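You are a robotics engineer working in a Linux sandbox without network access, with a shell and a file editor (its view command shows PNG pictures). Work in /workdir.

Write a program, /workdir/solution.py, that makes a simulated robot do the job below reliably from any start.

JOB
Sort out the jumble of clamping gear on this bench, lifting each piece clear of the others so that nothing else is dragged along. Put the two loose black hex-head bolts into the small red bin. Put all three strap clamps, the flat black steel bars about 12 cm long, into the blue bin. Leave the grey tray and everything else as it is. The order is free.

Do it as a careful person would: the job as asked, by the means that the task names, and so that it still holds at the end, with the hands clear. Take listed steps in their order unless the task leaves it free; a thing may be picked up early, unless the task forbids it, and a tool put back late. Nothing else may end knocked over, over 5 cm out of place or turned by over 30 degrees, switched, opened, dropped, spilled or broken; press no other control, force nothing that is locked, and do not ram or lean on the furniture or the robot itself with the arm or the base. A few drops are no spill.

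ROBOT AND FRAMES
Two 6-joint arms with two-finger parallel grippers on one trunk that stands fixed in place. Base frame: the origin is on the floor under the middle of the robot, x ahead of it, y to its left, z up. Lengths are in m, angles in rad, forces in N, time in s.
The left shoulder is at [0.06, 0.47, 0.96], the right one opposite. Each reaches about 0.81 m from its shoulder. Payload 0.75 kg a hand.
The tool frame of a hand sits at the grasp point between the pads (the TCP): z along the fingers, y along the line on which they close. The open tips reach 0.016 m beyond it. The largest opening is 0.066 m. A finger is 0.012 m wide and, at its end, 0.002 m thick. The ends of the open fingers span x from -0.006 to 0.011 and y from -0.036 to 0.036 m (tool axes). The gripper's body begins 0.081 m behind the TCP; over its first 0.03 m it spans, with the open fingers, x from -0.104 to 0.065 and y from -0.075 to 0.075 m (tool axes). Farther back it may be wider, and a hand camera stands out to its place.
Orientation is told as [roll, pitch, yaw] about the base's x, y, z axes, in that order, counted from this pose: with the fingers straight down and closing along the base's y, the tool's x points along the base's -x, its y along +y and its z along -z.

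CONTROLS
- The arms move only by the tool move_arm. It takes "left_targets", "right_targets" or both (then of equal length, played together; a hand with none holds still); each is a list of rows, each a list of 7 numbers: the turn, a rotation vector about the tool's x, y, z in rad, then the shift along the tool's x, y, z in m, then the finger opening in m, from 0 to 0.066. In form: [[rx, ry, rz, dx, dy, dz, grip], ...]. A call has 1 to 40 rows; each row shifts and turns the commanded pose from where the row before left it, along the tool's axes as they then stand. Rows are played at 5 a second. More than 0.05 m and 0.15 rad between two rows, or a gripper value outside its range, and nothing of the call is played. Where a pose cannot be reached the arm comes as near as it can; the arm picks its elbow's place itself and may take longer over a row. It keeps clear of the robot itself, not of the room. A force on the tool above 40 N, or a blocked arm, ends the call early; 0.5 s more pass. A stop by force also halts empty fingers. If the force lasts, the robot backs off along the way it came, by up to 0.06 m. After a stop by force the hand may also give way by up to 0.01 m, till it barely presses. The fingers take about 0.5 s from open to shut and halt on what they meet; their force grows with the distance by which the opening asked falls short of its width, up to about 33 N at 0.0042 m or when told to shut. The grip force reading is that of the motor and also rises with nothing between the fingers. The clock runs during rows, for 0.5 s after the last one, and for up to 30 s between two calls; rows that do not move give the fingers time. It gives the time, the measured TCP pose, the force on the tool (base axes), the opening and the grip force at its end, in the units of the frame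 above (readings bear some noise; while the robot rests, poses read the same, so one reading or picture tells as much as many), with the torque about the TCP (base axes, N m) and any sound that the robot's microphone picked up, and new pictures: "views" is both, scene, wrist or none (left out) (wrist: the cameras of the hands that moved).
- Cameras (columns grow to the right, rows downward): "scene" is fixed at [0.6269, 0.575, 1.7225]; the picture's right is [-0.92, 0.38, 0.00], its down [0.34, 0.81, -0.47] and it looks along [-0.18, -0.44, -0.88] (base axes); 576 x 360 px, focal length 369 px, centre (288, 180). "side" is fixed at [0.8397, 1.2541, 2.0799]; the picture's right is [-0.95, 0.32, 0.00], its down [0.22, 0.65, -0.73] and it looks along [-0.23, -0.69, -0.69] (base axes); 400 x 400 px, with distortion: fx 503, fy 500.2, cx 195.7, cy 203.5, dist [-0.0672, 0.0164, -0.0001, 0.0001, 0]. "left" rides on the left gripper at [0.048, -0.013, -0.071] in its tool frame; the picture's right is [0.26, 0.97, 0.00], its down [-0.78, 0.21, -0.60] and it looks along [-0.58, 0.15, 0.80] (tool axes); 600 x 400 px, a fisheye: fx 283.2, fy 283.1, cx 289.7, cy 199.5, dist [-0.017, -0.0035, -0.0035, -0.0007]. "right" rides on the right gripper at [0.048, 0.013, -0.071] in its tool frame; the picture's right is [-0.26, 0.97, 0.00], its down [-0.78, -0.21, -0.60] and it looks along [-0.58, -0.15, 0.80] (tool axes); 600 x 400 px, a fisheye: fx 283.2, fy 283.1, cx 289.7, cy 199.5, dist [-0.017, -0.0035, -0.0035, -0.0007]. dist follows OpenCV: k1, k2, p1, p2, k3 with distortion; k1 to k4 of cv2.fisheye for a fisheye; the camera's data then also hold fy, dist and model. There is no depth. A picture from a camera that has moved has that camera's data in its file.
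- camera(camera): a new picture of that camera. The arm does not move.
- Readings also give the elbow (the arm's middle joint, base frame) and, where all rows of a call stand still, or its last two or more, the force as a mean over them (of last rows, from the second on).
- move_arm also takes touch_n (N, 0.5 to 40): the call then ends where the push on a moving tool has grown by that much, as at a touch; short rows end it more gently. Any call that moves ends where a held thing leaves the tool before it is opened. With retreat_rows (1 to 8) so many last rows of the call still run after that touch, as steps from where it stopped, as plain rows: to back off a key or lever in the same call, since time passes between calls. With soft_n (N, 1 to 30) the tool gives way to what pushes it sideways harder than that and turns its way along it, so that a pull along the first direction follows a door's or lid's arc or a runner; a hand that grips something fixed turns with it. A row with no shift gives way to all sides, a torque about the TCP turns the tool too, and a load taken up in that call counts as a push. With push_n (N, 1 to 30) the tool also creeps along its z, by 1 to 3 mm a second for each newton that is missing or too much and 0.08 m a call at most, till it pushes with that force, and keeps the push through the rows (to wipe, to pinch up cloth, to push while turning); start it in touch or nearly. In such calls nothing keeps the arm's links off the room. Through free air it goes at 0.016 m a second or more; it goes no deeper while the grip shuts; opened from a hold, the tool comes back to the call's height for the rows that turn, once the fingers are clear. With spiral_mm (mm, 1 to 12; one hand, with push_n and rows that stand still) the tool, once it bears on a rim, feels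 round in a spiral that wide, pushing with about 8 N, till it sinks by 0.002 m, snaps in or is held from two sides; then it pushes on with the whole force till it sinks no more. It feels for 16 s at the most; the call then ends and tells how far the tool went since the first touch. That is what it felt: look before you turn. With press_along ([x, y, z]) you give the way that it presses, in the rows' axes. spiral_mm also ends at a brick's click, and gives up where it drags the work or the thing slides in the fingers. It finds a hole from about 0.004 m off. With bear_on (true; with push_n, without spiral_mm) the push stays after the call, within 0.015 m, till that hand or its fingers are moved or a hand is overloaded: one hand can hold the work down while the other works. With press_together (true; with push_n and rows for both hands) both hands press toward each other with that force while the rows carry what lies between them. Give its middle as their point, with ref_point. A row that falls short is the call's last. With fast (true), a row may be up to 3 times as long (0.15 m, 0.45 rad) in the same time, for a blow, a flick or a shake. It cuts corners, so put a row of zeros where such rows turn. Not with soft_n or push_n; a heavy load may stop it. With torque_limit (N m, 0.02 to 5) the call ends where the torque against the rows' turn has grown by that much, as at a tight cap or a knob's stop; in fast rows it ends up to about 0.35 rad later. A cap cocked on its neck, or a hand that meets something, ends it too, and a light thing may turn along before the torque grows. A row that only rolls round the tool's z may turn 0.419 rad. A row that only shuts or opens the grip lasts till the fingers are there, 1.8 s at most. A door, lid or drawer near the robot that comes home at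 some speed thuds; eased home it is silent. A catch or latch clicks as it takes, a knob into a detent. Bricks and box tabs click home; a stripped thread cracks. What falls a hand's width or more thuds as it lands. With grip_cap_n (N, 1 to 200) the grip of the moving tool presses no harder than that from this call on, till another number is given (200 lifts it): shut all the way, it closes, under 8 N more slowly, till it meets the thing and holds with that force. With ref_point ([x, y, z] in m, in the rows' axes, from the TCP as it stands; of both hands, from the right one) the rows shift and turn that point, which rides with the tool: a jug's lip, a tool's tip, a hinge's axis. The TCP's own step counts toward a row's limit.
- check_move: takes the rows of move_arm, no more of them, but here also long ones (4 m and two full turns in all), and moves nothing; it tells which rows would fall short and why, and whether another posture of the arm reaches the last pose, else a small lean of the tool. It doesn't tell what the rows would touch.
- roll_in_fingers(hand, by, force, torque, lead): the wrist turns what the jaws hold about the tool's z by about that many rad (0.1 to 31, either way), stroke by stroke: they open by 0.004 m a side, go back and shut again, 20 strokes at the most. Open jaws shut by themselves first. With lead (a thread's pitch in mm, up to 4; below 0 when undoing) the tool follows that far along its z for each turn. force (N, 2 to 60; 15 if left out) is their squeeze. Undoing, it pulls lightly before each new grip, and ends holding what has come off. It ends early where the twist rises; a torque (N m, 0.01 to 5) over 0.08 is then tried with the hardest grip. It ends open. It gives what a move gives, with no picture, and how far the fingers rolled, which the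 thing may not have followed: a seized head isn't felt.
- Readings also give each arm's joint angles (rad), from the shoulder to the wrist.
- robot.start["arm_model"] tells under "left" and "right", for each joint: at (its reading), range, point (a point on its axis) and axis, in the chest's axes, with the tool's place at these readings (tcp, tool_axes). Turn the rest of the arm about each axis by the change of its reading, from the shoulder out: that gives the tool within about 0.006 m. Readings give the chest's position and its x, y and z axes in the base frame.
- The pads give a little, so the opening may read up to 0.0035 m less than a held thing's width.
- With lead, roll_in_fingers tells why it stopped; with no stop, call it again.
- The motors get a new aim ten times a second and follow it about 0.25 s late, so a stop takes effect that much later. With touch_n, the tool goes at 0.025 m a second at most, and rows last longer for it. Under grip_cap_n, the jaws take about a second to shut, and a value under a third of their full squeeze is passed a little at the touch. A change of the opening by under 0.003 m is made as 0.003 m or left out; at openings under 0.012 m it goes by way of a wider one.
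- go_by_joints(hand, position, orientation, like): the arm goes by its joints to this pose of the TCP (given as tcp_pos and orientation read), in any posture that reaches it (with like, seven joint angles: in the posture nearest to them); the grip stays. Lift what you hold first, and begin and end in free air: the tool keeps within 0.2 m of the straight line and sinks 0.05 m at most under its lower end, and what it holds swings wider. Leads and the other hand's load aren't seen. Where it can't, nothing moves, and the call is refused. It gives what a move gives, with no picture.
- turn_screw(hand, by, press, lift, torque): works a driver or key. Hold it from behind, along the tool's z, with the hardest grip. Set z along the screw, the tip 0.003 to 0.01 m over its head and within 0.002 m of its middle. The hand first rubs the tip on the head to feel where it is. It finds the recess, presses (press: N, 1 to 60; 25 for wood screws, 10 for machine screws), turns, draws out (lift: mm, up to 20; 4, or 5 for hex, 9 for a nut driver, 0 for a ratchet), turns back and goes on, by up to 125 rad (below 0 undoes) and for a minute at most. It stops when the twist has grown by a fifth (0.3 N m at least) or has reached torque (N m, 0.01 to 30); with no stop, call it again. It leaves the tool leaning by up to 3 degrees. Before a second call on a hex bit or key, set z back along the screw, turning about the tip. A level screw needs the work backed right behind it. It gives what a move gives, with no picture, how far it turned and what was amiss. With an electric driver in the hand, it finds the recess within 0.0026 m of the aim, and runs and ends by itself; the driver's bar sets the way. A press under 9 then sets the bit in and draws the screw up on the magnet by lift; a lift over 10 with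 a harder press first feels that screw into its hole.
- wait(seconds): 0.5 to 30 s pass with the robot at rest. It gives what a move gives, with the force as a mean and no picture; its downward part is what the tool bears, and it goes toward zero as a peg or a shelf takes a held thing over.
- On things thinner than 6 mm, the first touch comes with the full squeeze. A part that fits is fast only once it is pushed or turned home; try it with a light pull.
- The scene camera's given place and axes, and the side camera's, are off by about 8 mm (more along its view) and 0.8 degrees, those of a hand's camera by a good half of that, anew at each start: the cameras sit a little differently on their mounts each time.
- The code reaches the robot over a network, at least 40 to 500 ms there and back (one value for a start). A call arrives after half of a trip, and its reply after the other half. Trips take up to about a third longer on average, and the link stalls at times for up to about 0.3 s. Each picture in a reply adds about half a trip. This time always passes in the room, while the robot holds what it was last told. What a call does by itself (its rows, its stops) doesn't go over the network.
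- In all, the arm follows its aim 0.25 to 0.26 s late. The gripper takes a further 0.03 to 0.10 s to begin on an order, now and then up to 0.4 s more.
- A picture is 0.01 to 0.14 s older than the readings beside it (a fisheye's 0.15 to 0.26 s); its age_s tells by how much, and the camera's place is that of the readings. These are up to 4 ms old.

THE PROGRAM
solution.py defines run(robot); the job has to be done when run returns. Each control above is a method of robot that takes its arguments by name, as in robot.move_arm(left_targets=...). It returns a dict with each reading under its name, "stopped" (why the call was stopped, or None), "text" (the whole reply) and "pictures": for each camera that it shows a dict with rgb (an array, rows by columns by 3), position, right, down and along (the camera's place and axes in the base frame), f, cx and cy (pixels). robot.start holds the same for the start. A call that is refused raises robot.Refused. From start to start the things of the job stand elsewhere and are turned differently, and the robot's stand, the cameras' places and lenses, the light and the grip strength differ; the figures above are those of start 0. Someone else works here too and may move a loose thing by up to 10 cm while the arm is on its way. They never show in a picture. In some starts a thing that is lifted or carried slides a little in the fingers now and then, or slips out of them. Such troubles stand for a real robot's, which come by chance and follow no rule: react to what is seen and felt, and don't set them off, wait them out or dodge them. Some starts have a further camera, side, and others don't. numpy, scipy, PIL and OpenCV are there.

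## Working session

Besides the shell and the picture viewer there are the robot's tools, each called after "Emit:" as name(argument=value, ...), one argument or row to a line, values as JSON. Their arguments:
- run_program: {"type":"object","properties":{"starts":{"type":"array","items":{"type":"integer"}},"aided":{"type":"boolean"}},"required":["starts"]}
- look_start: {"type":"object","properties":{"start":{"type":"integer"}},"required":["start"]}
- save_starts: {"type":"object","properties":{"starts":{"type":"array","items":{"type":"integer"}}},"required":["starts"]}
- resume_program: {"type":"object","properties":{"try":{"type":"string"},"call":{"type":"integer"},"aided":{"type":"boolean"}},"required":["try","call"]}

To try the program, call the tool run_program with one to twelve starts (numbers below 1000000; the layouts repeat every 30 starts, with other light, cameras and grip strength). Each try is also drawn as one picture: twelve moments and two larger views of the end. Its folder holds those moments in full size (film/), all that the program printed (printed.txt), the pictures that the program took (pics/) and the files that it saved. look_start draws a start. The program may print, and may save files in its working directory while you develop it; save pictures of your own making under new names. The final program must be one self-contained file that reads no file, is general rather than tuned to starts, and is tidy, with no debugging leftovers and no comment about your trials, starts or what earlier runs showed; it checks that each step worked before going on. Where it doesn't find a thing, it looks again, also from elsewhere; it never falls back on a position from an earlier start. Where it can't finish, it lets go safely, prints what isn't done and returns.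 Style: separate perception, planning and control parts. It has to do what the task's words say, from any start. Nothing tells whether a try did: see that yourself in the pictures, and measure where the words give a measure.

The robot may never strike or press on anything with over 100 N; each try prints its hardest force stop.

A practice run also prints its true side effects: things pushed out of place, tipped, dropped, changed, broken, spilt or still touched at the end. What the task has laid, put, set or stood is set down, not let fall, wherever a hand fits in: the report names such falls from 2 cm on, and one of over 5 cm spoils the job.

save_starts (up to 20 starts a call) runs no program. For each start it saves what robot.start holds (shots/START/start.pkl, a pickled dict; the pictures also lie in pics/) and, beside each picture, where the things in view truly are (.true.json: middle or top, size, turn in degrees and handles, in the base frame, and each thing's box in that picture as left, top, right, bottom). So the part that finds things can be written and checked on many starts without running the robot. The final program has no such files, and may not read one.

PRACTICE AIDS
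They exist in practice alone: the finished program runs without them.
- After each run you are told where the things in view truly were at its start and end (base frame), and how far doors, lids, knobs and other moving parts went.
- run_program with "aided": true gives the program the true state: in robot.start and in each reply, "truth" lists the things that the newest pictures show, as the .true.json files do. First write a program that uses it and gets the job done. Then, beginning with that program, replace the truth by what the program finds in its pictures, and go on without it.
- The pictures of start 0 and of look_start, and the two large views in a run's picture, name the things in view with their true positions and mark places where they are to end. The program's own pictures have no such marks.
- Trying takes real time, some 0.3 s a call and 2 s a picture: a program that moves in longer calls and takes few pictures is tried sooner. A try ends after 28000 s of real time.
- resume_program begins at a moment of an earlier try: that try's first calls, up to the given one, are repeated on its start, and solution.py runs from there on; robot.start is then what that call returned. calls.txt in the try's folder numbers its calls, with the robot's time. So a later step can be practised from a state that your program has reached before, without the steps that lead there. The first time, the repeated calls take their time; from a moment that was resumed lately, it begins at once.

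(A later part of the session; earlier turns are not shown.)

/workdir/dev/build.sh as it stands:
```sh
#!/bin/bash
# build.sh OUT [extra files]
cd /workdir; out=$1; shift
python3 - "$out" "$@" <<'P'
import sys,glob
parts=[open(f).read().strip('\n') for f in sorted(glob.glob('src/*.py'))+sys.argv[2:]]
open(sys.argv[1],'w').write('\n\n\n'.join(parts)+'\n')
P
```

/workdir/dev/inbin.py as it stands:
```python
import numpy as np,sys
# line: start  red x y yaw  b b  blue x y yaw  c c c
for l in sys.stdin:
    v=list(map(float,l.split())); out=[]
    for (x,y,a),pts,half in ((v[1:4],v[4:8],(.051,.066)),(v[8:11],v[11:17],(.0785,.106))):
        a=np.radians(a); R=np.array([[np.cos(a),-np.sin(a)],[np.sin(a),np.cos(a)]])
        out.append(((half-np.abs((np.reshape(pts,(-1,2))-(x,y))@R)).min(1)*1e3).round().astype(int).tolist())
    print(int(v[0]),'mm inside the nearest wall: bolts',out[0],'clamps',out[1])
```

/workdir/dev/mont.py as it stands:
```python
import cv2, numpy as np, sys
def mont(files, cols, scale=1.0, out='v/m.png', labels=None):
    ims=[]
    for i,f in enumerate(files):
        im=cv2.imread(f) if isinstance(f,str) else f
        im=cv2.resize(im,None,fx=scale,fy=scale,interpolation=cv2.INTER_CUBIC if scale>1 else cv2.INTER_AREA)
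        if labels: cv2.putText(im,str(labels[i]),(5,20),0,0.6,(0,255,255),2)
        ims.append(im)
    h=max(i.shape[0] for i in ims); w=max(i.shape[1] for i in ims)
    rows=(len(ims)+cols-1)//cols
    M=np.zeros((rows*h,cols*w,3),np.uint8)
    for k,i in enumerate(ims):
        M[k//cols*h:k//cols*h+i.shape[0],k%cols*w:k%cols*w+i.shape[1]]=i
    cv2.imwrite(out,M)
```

```bash
cd /workdir && python3 dev/inbin.py <<'E'
241 .347 -.189 102 .37 -.18 .323 -.19 .618 .356 28 .59 .408 .603 .311 .634 .331
242 .413 -.343 18 .408 -.316 .422 -.354 .666 .209 -113 .634 .179 .659 .249 .647 .223
243 .382 -.399 134 .4 -.381 .365 -.414 .609 .264 -34 .577 .212 .623 .279 .599 .244
244 .527 -.289 105 .511 -.292 .548 -.281 .647 .29 85 .675 .284 .588 .294 .631 .289
245 .3 -.267 106 .324 -.258 .281 -.28 .586 .275 -84 .616 .276 .537 .268 .571 .27
246 .387 -.259 -172 .382 -.234 .39 -.281 .641 .301 161 .667 .356 .624 .244 .651 .316
E
for s in 244 245; do ls runs/050_start$s/pics | grep png | sed 's/.png//;s/eft//;s/ight//' | tr '\n' ' '; echo; done
```

```text
241 mm inside the nearest wall: bolts [42, 42] clamps [47, 44, 76]
242 mm inside the nearest wall: bolts [39, 46] clamps [38, 44, 73]
243 mm inside the nearest wall: bolts [41, 43] clamps [45, 75, 76]
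244 mm inside the nearest wall: bolts [50, 44] clamps [75, 47, 76]
245 mm inside the nearest wall: bolts [40, 44] clamps [76, 57, 75]
246 mm inside the nearest wall: bolts [41, 44] clamps [46, 47, 74]
000_l 000_r 000_scene 000_side 004_l 007_l 010_l 012_l 017_l 020_l 022_l 035_l 038_l 040_l 045_l 048_l 050_l 061_l 064_l 066_l 069_l 071_l 085_l 087_l 091_l 095_l 097_l 109_l 112_l 114_l 117_l 119_l 122_l 124_l 126_l 129_l 133_r 135_r 139_r 141_r 144_r 154_r 157_r 159_r 163_r 165_r 167_r 177_r 180_l 183_l 185_l 188_l 190_l 193_l 195_l 198_l 
000_l 000_r 000_scene 000_side 008_r 010_r 011_scene 012_side 013_l 014_r 019_l 021_l 026_l 029_l 031_l 044_l 047_l 049_l 054_l 056_l 059_l 070_l 074_l 076_l 090_l 092_l 096_l 100_l 102_l 105_l 107_l 118_l 121_l 123_l 125_l 128_l 130_l 132_l 135_l 138_l 139_scene 140_side 141_l 142_r 147_r 149_r 153_r 155_r 157_r 168_r 170_r 172_r 177_r 179_r 181_r 193_r 196_l 198_l 200_l 203_l 205_l 207_l 209_l 212_l 
```

View /workdir/runs/050_start245/film.png

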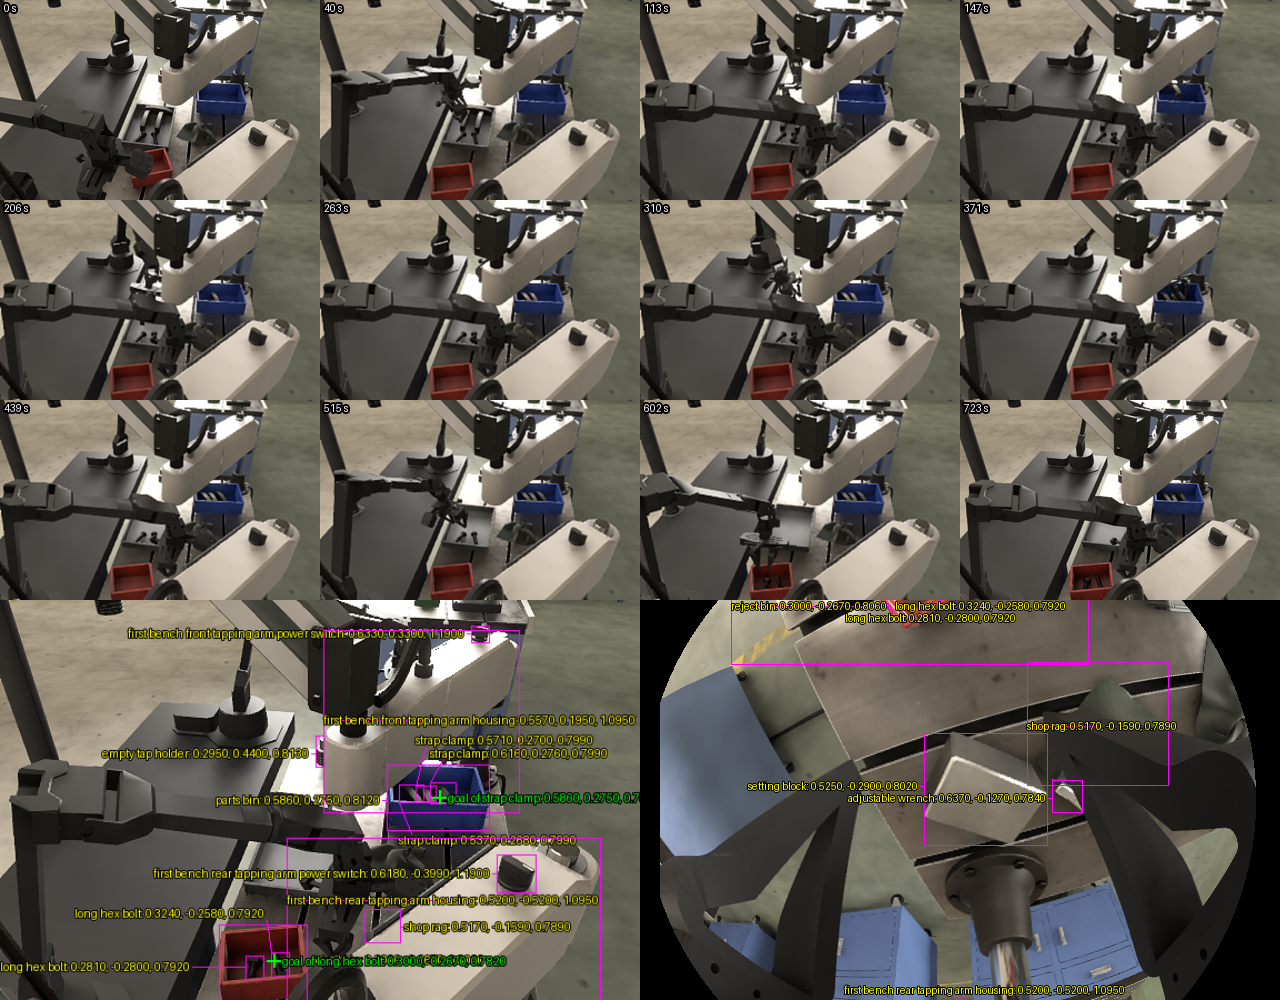

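```bash
cd /workdir && PYTHONPATH=dev:$PYTHONPATH python3 -c "
from mont import *
n=[(244,k) for k in ('085','087','109','112','114','117')]+[(245,k) for k in ('118','121','123')]
mont(['runs/050_start%d/pics/%s_left.png'%k for k in n],3,.7,'v/m244.png',n)"
```

```text
(no output)
```

View /workdir/v/m244.png

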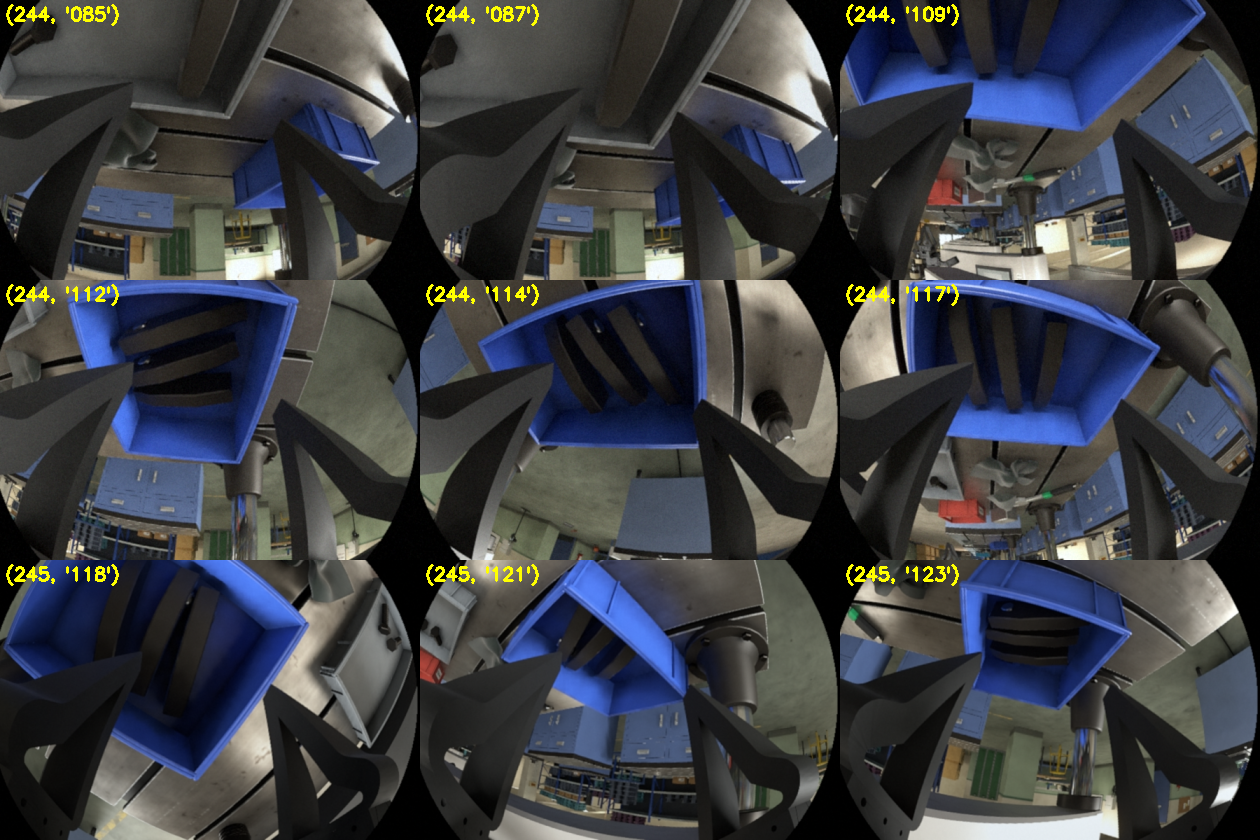

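```bash
cd /workdir && dev/build.sh solution.py dev/logw.py
```

```text
(no output)
```

Emit:
run_program(
  starts=[244,245],
  aided=true,
)

```text
start 244: the program ran to its end; ended at 683 s after 196 calls; force stops 0; side effects: none; picture: runs/051_start244/film.png
truly, at the start (base frame, m): long hex bolt middle [0.425, -0.085, 0.791], turned -120.0 degrees; reject bin middle [0.527, -0.289, 0.806], turned 105.0 degrees; long hex bolt middle [0.488, -0.08, 0.791], turned -70.0 degrees; strap clamp middle [0.474, 0.097, 0.799], turned 180.0 degrees; parts bin middle [0.651, 0.289, 0.812], turned 84.0 degrees; strap clamp middle [0.425, 0.024, 0.799], turned -90.0 degrees; strap clamp middle [0.488, 0.024, 0.799], turned -90.0 degrees; first bench front tapping arm lower bar middle [0.343, 0.0, 1.335], turned to -0.0 degrees (shut 9.0, open -56.0); empty tap holder middle [0.445, 0.39, 0.813], turned 180.0 degrees; first bench front tapping arm gas spring rod middle [0.504, -0.016, 1.283], turned to -0.0 degrees (shut -80.0, open 80.0); first bench front tapping arm elbow middle [0.559, -0.105, 1.24], turned to -0.0 degrees (shut -64.0, open 236.0); report tray middle [0.455, -0.01, 0.793], turned -90.0 degrees; first bench front tapping arm housing middle [0.707, 0.145, 1.095], turned to 0.0 degrees (shut -110.0, open 110.0); first bench front tapping arm gas spring middle [0.413, 0.029, 1.385], slid to -0.0 (shut -0.12, open 0.12); first bench front tapping arm upper bar middle [0.347, -0.001, 1.431], turned to -0.0 degrees (shut -61.0, open 14.0); empty tap holder middle [0.04, 0.148, 1.273], turned 180.0 degrees
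truly, at the end (base frame, m): long hex bolt middle [0.51, -0.292, 0.791], turned -75.0 degrees; reject bin middle [0.527, -0.289, 0.806], turned 105.0 degrees; long hex bolt middle [0.547, -0.283, 0.792], turned -93.0 degrees; strap clamp middle [0.694, 0.323, 0.799], turned -166.0 degrees; parts bin middle [0.651, 0.289, 0.812], turned 84.0 degrees; strap clamp middle [0.591, 0.293, 0.799], turned -95.0 degrees; strap clamp middle [0.686, 0.258, 0.799], turned -25.0 degrees; empty tap holder middle [0.445, 0.39, 0.813], turned 180.0 degrees; setting block middle [0.675, -0.34, 0.802], turned -132.0 degrees; first bench rear tapping arm housing middle [0.67, -0.57, 1.095], turned to 0.0 degrees (shut -110.0, open 110.0); shop rag middle [0.667, -0.209, 0.789], its own corners [[0.706, -0.14, 0.787], [0.62, -0.193, 0.777], [0.695, -0.281, 0.777], [0.611, -0.198, 0.777]], 40% lying open; first bench left drawer middle [0.5, 0.216, 0.602], slid to 0.0 (shut 0.0, open 0.38); first bench right drawer middle [0.5, -0.216, 0.602], slid to 0.0 (shut 0.0, open 0.38); first bench rear tapping arm power switch middle [0.767, -0.45, 1.19], turned to 0.0 degrees (shut 0.0, open 90.0); first bench front tapping arm housing middle [0.713, 0.141, 1.095], turned to 1.5 degrees (shut -110.0, open 110.0); adjustable wrench middle [0.787, -0.177, 0.784], turned -140.0 degrees
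truly, parts that move: first bench front tapping arm lower bar turns from 9 (shut) to -56 (open) degrees: -0 at the start, -0 to -0 on the way, -0 at the end; first bench front tapping arm gas spring rod turns from -80 (shut) to 80 (open) degrees: -0 at the start, -0 to -0 on the way, -0 at the end; first bench front tapping arm elbow turns from -64 (shut) to 236 (open) degrees: -0 at the start, -0 to -0 on the way, -0 at the end; first bench front tapping arm housing turns from -110 (shut) to 110 (open) degrees: 0 at the start, 0 to 1.5 on the way, 1.5 at the end; first bench front tapping arm gas spring slides from -120 (shut) to 120 (open) mm: -0 at the start, -0 to -0 on the way, -0 at the end; first bench front tapping arm upper bar turns from -61 (shut) to 14 (open) degrees: -0 at the start, -0 to -0 on the way, -0 at the end; first bench rear tapping arm housing turns from -110 (shut) to 110 (open) degrees: 0 at the start, 0 to 0 on the way, 0 at the end; first bench right drawer slides from 0 (shut) to 380 (open) mm: 0 at the start, 0 to 0 on the way, 0 at the end
Setback: the strap clamp is not where it was seen before
Setback: the strap clamp is not where it was seen before
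Setback: the strap clamp is not where it was seen before
Setback: the strap clamp is not where it was seen before
Setback: the strap clamp is not where it was seen before
Setback: the fingers did not get down beside the strap clamp

start 245: the program ran to its end; ended at 441 s after 133 calls; force stops 0; side effects: none; picture: runs/051_start245/film.png
truly, at the start (base frame, m): long hex bolt middle [0.275, -0.035, 0.791], turned -120.0 degrees; reject bin middle [0.348, -0.196, 0.806], turned 114.0 degrees; long hex bolt middle [0.338, -0.03, 0.791], turned -70.0 degrees; strap clamp middle [0.324, 0.147, 0.799], turned 180.0 degrees; parts bin middle [0.598, 0.275, 0.812], turned -86.0 degrees; strap clamp middle [0.275, 0.074, 0.799], turned -90.0 degrees; strap clamp middle [0.338, 0.074, 0.799], turned -90.0 degrees; first bench front tapping arm housing middle [0.557, 0.195, 1.095], turned to 0.0 degrees (shut -110.0, open 110.0); first bench rear tapping arm housing middle [0.52, -0.52, 1.095], turned to 0.0 degrees (shut -110.0, open 110.0); first bench front tapping arm gas spring rod middle [0.354, 0.034, 1.283], turned to -0.0 degrees (shut -80.0, open 80.0); first bench rear tapping arm gas spring rod middle [0.279, -0.655, 1.285], turned to -0.0 degrees (shut -80.0, open 80.0); first bench front tapping arm power switch middle [0.633, 0.33, 1.19], turned to 0.0 degrees (shut 0.0, open 90.0); report tray middle [0.305, 0.04, 0.793], turned -90.0 degrees; empty tap holder middle [0.295, 0.44, 0.813], turned 180.0 degrees; first bench front tapping arm elbow middle [0.409, -0.055, 1.24], turned to -0.0 degrees (shut -64.0, open 236.0); first bench rear tapping arm elbow middle [0.332, -0.743, 1.24], turned to -0.0 degrees (shut -73.0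, open 227.0)
truly, at the end (base frame, m): long hex bolt middle [0.329, -0.202, 0.792], turned 134.0 degrees; reject bin middle [0.346, -0.195, 0.806], turned 115.0 degrees; long hex bolt middle [0.361, -0.184, 0.792], turned -43.0 degrees; strap clamp middle [0.549, 0.263, 0.799], turned 112.0 degrees; parts bin middle [0.594, 0.274, 0.812], turned -85.0 degrees; strap clamp middle [0.619, 0.273, 0.799], turned -66.0 degrees; strap clamp middle [0.578, 0.269, 0.799], turned -74.0 degrees; setting block middle [0.525, -0.29, 0.802], turned -132.0 degrees; shop rag middle [0.517, -0.159, 0.789], its own corners [[0.556, -0.09, 0.787], [0.47, -0.142, 0.777], [0.545, -0.23, 0.777], [0.461, -0.147, 0.777]], 40% lying open; empty tap holder middle [0.295, 0.44, 0.813], turned 180.0 degrees; first bench rear tapping arm housing middle [0.52, -0.52, 1.095], turned to 0.0 degrees (shut -110.0, open 110.0); adjustable wrench middle [0.637, -0.127, 0.784], turned -140.0 degrees; first bench rear tapping arm power switch middle [0.618, -0.399, 1.19], turned to 0.0 degrees (shut 0.0, open 90.0); first bench front tapping arm power switch middle [0.633, 0.33, 1.19], turned to 0.0 degrees (shut 0.0, open 90.0); first bench right drawer middle [0.35, -0.166, 0.602], slid to 0.0 (shut 0.0, open 0.38); first bench front tapping arm elbow middle [0.409, -0.055, 1.24], turned to -0.0 degrees (shut -64.0, open 236.0)
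truly, parts that move: first bench front tapping arm housing turns from -110 (shut) to 110 (open) degrees: 0 at the start, 0 to 0 on the way, 0 at the end; first bench rear tapping arm housing turns from -110 (shut) to 110 (open) degrees: 0 at the start, 0 to 0 on the way, 0 at the end; first bench front tapping arm gas spring rod turns from -80 (shut) to 80 (open) degrees: -0 at the start, -0 to -0 on the way, -0 at the end; first bench rear tapping arm gas spring rod turns from -80 (shut) to 80 (open) degrees: -0 at the start, -0 to -0 on the way, -0 at the end; first bench front tapping arm power switch turns from 0 (shut) to 90 (open) degrees: 0 at the start, 0 to 0 on the way, 0 at the end; first bench front tapping arm elbow turns from -64 (shut) to 236 (open) degrees: -0 at the start, -0 to -0 on the way, -0 at the end; first bench rear tapping arm elbow turns from -73 (shut) to 227 (open) degrees: -0 at the start, -0 to -0 on the way, -0 at the end; first bench rear tapping arm power switch turns from 0 (shut) to 90 (open) degrees: 0 at the start, 0 to 0 on the way, 0 at the end
```

```bash
cd /workdir && cp dev/safe_049.py solution.py; for d in runs/051_*; do echo == $d; cut -c1-150 $d/out.txt | awk '/DELIVER blue/{n++} n>=3&&/TAKE b/{exit} n>=3' | grep -v '^    [lr] c\|carry' | head -50; done
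```

```text
== runs/051_start244
DELIVER blue bin
  look 59 c180 [491   8 858] [  0   0   2 -27  34  29] tray:0.75 1.4s
  look 60 c182 [628  84 925] [  0   0   2 -34  36  24] tray:0.69 1.6s
  look 61 c184 [627 121 913] [  0   1   1 -33  34  23] tray:0.68 1.4s
  look 62 c186 [677 259 917] [ -1   0   2 -37  31  23] tray:0.66 blue:0.84 1.6s
PLACE s0 [685 254 796] 154
  look 63 c195 [677 258 915] [ -1   0   3 -38  27  23] tray:0.68 blue:0.84 s0:0.70 s1:0.60 1.4s
END 1414s real 362s cpu
== runs/051_start245
DELIVER blue bin
  look 18 c74 [308 125 858] [ -4  -8   2  34 -48 -82] tray:0.84 b4:0.90 2.1s
  look 19 c77 [409 251 904] [ -5  -5   0  47 -41 -92]  1.8s
  look 20 c79 [525 273 890] [ -8  -7  -4  54 -26 -75] tray:0.70 blue:0.82 s1:0.57 s2:0.69 2.1s
PLACE s0 [547 265 796] -65
      cand 1 0.67 [543 260 797] 111; 0.64 [543 261 797] -69; 0.56 [547 268 789] -68 z[ 0. -1. -0.]; 0.51 [539 271 797] 111
LOSE s0
PLACE s0 [543 261 797] -69
  look 21 c88 [529 272 898] [ -7  -6  -4  53 -27 -74] tray:0.71 blue:0.89 s0:0.71 s1:0.52 s2:0.60 2.4s
```

```bash
cd /workdir && md5sum solution.py dev/safe_049.py; cut -c1-140 runs/051_start244/out.txt | grep -v '^    [lr] c\|carry\|^FACE' | sed -E 's/ c[0-9]+ \[[^]]*\] \[[^]]*\]//; s/ [0-9.]+s$//; s/(cand [0-9] [^;]*;[^;]*);.*/\1/' | head -135
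```

```text
042e08d6db943f2b19fffeef6e64bc1f  solution.py
042e08d6db943f2b19fffeef6e64bc1f  dev/safe_049.py
FIXTURES ['[ 539 -144  776] -119', '[454 -11 776] 90', '[648 287 776] -6', '[ 525 -289  776] 14']
  look 0 tray:0.87 blue:0.86
  look 1 tray:0.71
      cand 2 0.61 [486  20 796] 89; 0.60 [423  23 797] 89
      cand 2 0.69 [485 -75 790] -70; 0.62 [486 -79 790] -72
PLACE b4 [485 -75 790] -70
      cand 2 0.62 [486  20 796] 89; 0.61 [423  23 797] 89
      cand 2 0.65 [427 -80 790] -121; 0.59 [428 -81 790] -125
PLACE b3 [427 -80 790] -121
      cand 2 0.65 [487  20 796] 89; 0.64 [424  23 796] 89
PLACE s2 [487  20 796] 89
      cand 1 0.60 [427   7 788] -90 z[-0. -1.  0.]; 0.60 [487  35 797] 90
LOSE s2
PLACE s2 [487  35 797] 90
      cand 2 0.64 [424  23 796] 89; 0.52 [424   8 797] -89
PLACE s1 [424  23 796] 89
      cand 1 0.62 [427   7 788] -90 z[-0. -1. -0.]; 0.59 [427   3 788] 89 z[ 0.  1. -0.]
      cand 2 0.32 [375 -17 797] 92; 0.32 [376 -42 796] 91
  look 2 tapp:0.77 tray:0.65 red :0.68 s1:0.67 b3:0.73
      cand 1 
      cand 1 
      cand 1 
      cand 1 0.50 [482  80 820] 8 z[-0.37 -0.01  0.93]; 0.50 [474  82 824] 13 z[-0.32  0.04  0.95]
PLACE s0 [482  80 820] 8 z[-0.37 -0.01  0.93]
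TAKE s0 [482  79 820] 8 z[-0.37 -0.01  0.93] cost 1.0 [41 21  0] lean [0.05 0.12]
      cand 1 0.70 [504 183 788] 90 z[ 0.  1. -0.]; 0.61 [504 188 788] -89 z[-0. -1.  0.]
LOSE s0
PLACE s0 [504 183 788] 90 z[ 0.  1. -0.]
      cand 1 0.61 [486  20 796] 88; 0.56 [487  43 796] 87
LOSE s2
PLACE s2 [486  20 796] 88
  look 3 tray:0.76 red :0.57 s0:0.77 s1:0.73 s2:0.56
SETBACK the strap clamp is not where it was seen before
TAKE s2 [486  20 796] 89 cost 0.8 [44 21  0] lean [ 0.52 -0.12]
      cand 1 0.70 [470  99 797] -1; 0.57 [481  97 796] 178
LOSE s2
PLACE s2 [470  99 797] -1
  look 4 tray:0.85 s1:0.62 s2:0.66 b3:0.91 b4:0.77
SETBACK the strap clamp is not where it was seen before
TAKE s1 [425  23 796] 88 cost 0.3 [44 21  0] lean [ 0.32 -0.12]
      cand 1 0.56 [426 148 788] 179 z[-0.  1. -0.]; 0.53 [426 148 789] 179 z[ 0. -1.  0.]
  look 5 tray:0.82 s0:0.50 s1:0.67 s2:0.74
  look 6 tray:0.84 s1:0.61
LOSE s1
DELIVER blue bin
  look 7 tray:0.80
  look 8 tray:0.84 s2:0.77
  look 9 blue:0.80
PLACE s1 [589 288 796] 83
  look 10 blue:0.81 s1:0.67
TAKE s0 [501 184 788] 90 z[ 0.  1. -0.] cost 0.1 [62 17  0] lean [-0.11  0.  ]
      cand 1 0.46 [436 274 788] -179 z[-0.  1. -0.]; 0.44 [466 296 797] 112
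LOSE s0
  look 11 blue:0.77
SETBACK the strap clamp is not where it was seen before
  look 12 blue:0.77
  look 13 tray:0.80 blue:0.89 s1:0.87
      cand 2 0.34 [591 111 789] -92 z[ 0. -1. -0.]; 0.33 [593 106 789] 89 z[-0. -1. -0.]
  look 14 tapp:0.69 tray:0.85 blue:0.83
      cand 3 0.42 [541 134 791] -1 z[ 0.1  -0.99  0.01]; 0.42 [541 138 791] -1 z[0.1  0.98 0.16]
      cand 3 0.36 [618 116 809] -80 z[-0.16  0.05  0.99]; 0.34 [617 133 810] -81 z[-0.16  0.06  0.98]
      cand 3 0.40 [621 115 807] 99 z[ 0.17 -0.05  0.98]; 0.40 [541 133 791] -2 z[ 0.12 -0.99  0.05]
      cand 3 0.49 [609  95 821] -53 z[-0.54 -0.03  0.84]; 0.42 [614  93 817] -58 z[-0.5   0.87 -0.02]
      cand 3 0.51 [614  92 815] 126 z[0.53 0.   0.85]; 0.40 [565  77 812] -178 z[0.53 0.85 0.01]
      cand 3 0.46 [601 165 826] -2 z[-0.69 -0.73  0.02]; 0.45 [606 164 824] -1 z[-0.7  -0.71 -0.03]
      cand 3 0.39 [607 158 828] 177 z[ 0.66 -0.05  0.75]; 0.38 [608 164 821] 165 z[ 0.7   0.71 -0.09]
  look 15 tray:0.79 blue:0.80 s2:0.79
      cand 4 0.35 [500 177 786] 89 z[-0.03  1.    0.08]; 0.34 [542 134 789] -1 z[ 0.09 -1.    0.02]
      cand 4 0.30 [608  85 809] -1 z[-0.16 -0.99 -0.02]; 0.29 [607  88 808] -11 z[-0.23 -0.97 -0.02]
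      cand 4 0.32 [614  80 813] 172 z[0.27 0.06 0.96]; 0.32 [611  79 811] 167 z[ 0.12 -0.99  0.07]
      cand 4 0.32 [601 133 829] -69 z[-0.35  0.03  0.94]; 0.31 [574  88 809] -65 z[-0.52 -0.85 -0.05]
      cand 4 0.39 [611  95 818] 126 z[0.53 0.02 0.85]; 0.34 [574  91 809] 113 z[ 0.5   0.86 -0.1 ]
      cand 4 0.39 [603  96 828] -51 z[-0.6  -0.02  0.8 ]; 0.37 [459  73 830] -1 z[-0.61  0.79 -0.01]
      cand 4 0.39 [604  95 826] 128 z[ 0.56 -0.05  0.83]; 0.33 [612  83 822] 150 z[ 0.62 -0.79 -0.  ]
  look 16 blue:0.84 s1:0.67
      cand 1 0.53 [590 283 796] -95; 0.52 [590 288 796] 84
  look 17 blue:0.84 s1:0.47
      cand 5 
  look 18 blue:0.75 s1:0.68
      cand 5 0.07 [568 283 798] -92
      cand 5 
      cand 5 
      cand 5 
      cand 5 
      cand 5 
      cand 5 
  look 19 blue:0.80 s1:0.78
      cand 5 
      cand 5 
      cand 5 
      cand 5 
      cand 5 
      cand 5 0.11 [566 247 828] 91 z[-0.73 -0.68 -0.02]; 0.10 [571 254 827] 98 z[-0.66 -0.75  0.1 ]
      cand 5 0.10 [576 256 836] -78 z[ 0.65 -0.01  0.76]; 0.10 [568 260 832] -88 z[ 0.65 -0.07  0.76]
TAKE s2 [470  97 796] 0 cost 3.9 [41  7 17] lean [ 0.31 -0.24]
  look 20 tray:0.81 s2:0.74 b4:0.74
      cand 1 0.77 [487  20 797] 89; 0.66 [487  25 797] -91
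LOSE s2
PLACE s2 [487  20 797] 89
  look 21 tray:0.83 s2:0.77 b4:0.81
SETBACK the strap clamp is not where it was seen before
TAKE s2 [487  20 797] 90 cost 0.9 [44 21  0] lean [ 0.41 -0.24]
      cand 1 0.71 [470  97 796] 0; 0.63 [472  98 796] 2
LOSE s2
PLACE s2 [470  97 796] 0
  look 22 tray:0.87 s2:0.67 b3:0.91 b4:0.86
SETBACK the strap clamp is not where it was seen before
TAKE s2 [470  97 796] 0 cost 3.8 [32 10 17] lean [ 0.52 -0.12]
  look 23 tray:0.85 s2:0.67 b4:0.76
  look 24 tray:0.88 s2:0.62 b4:0.75
LOSE s2
PLACE s2 [472  78 796] 0
TAKE s2 [472  78 796] 0 cost 0.6 [41 21  0] lean [0.43 0.  ]
      cand 1 0.58 [485 -85 790] -75; 0.51 [489 -95 790] -77
LOSE b4
PLACE b4 [485 -85 790] -75
  look 25 tray:0.84 s2:0.80 b4:0.70
  look 26 tray:0.89 s2:0.71 b4:0.65
SETBACK the fingers did not get down beside the strap clamp
TAKE s2 [472  78 796] 0 cost 0.4 [44 21  0] lean [ 0.32 -0.12]
  look 27 tray:0.86 s2:0.74 b4:0.72
  look 28 tray:0.85 s2:0.78 b4:0.65
LOSE s2
DELIVER blue bin
  look 29 b4:0.65
  look 30 tray:0.85 blue:0.84 s1:0.61
      cand 1 0.40 [579 311 789] -93 z[-0.  1.  0.]; 0.38 [579 300 789] -94 z[-0.  1.  0.]
  look 31 tray:0.77 s1:0.49
  look 32 blue:0.90
  look 33 blue:0.91
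PLACE s2 [685 319 796] 13
  look 34 blue:0.86 s1:0.63 s2:0.56
TAKE b3 [427 -82 790] -119 cost 1.8 [27 14  0] lean [ 0.29 -0.2 ]
  look 35 tray:0.78 b3:0.84 b4:0.71
  look 36 tray:0.72 b3:0.72 b4:0.72
```

```bash
cd /workdir && md5sum solution.py dev/safe_049.py && wc -l solution.py src/*.py && ls runs | tail -8
```

```text
042e08d6db943f2b19fffeef6e64bc1f  solution.py
042e08d6db943f2b19fffeef6e64bc1f  dev/safe_049.py
  2424 solution.py
    18 src/00_head.py
   170 src/10_geometry.py
   164 src/20_models.py
   243 src/30_view.py
   196 src/35_search.py
   113 src/40_estimate.py
   296 src/50_scene.py
   153 src/60_arm.py
   218 src/64_route.py
   133 src/66_place.py
   162 src/68_grasp.py
   134 src/70_control.py
   200 src/80_worker.py
   198 src/90_job.py
  4822 total
050_start241
050_start242
050_start243
050_start244
050_start245
050_start246
051_start244
051_start245
```

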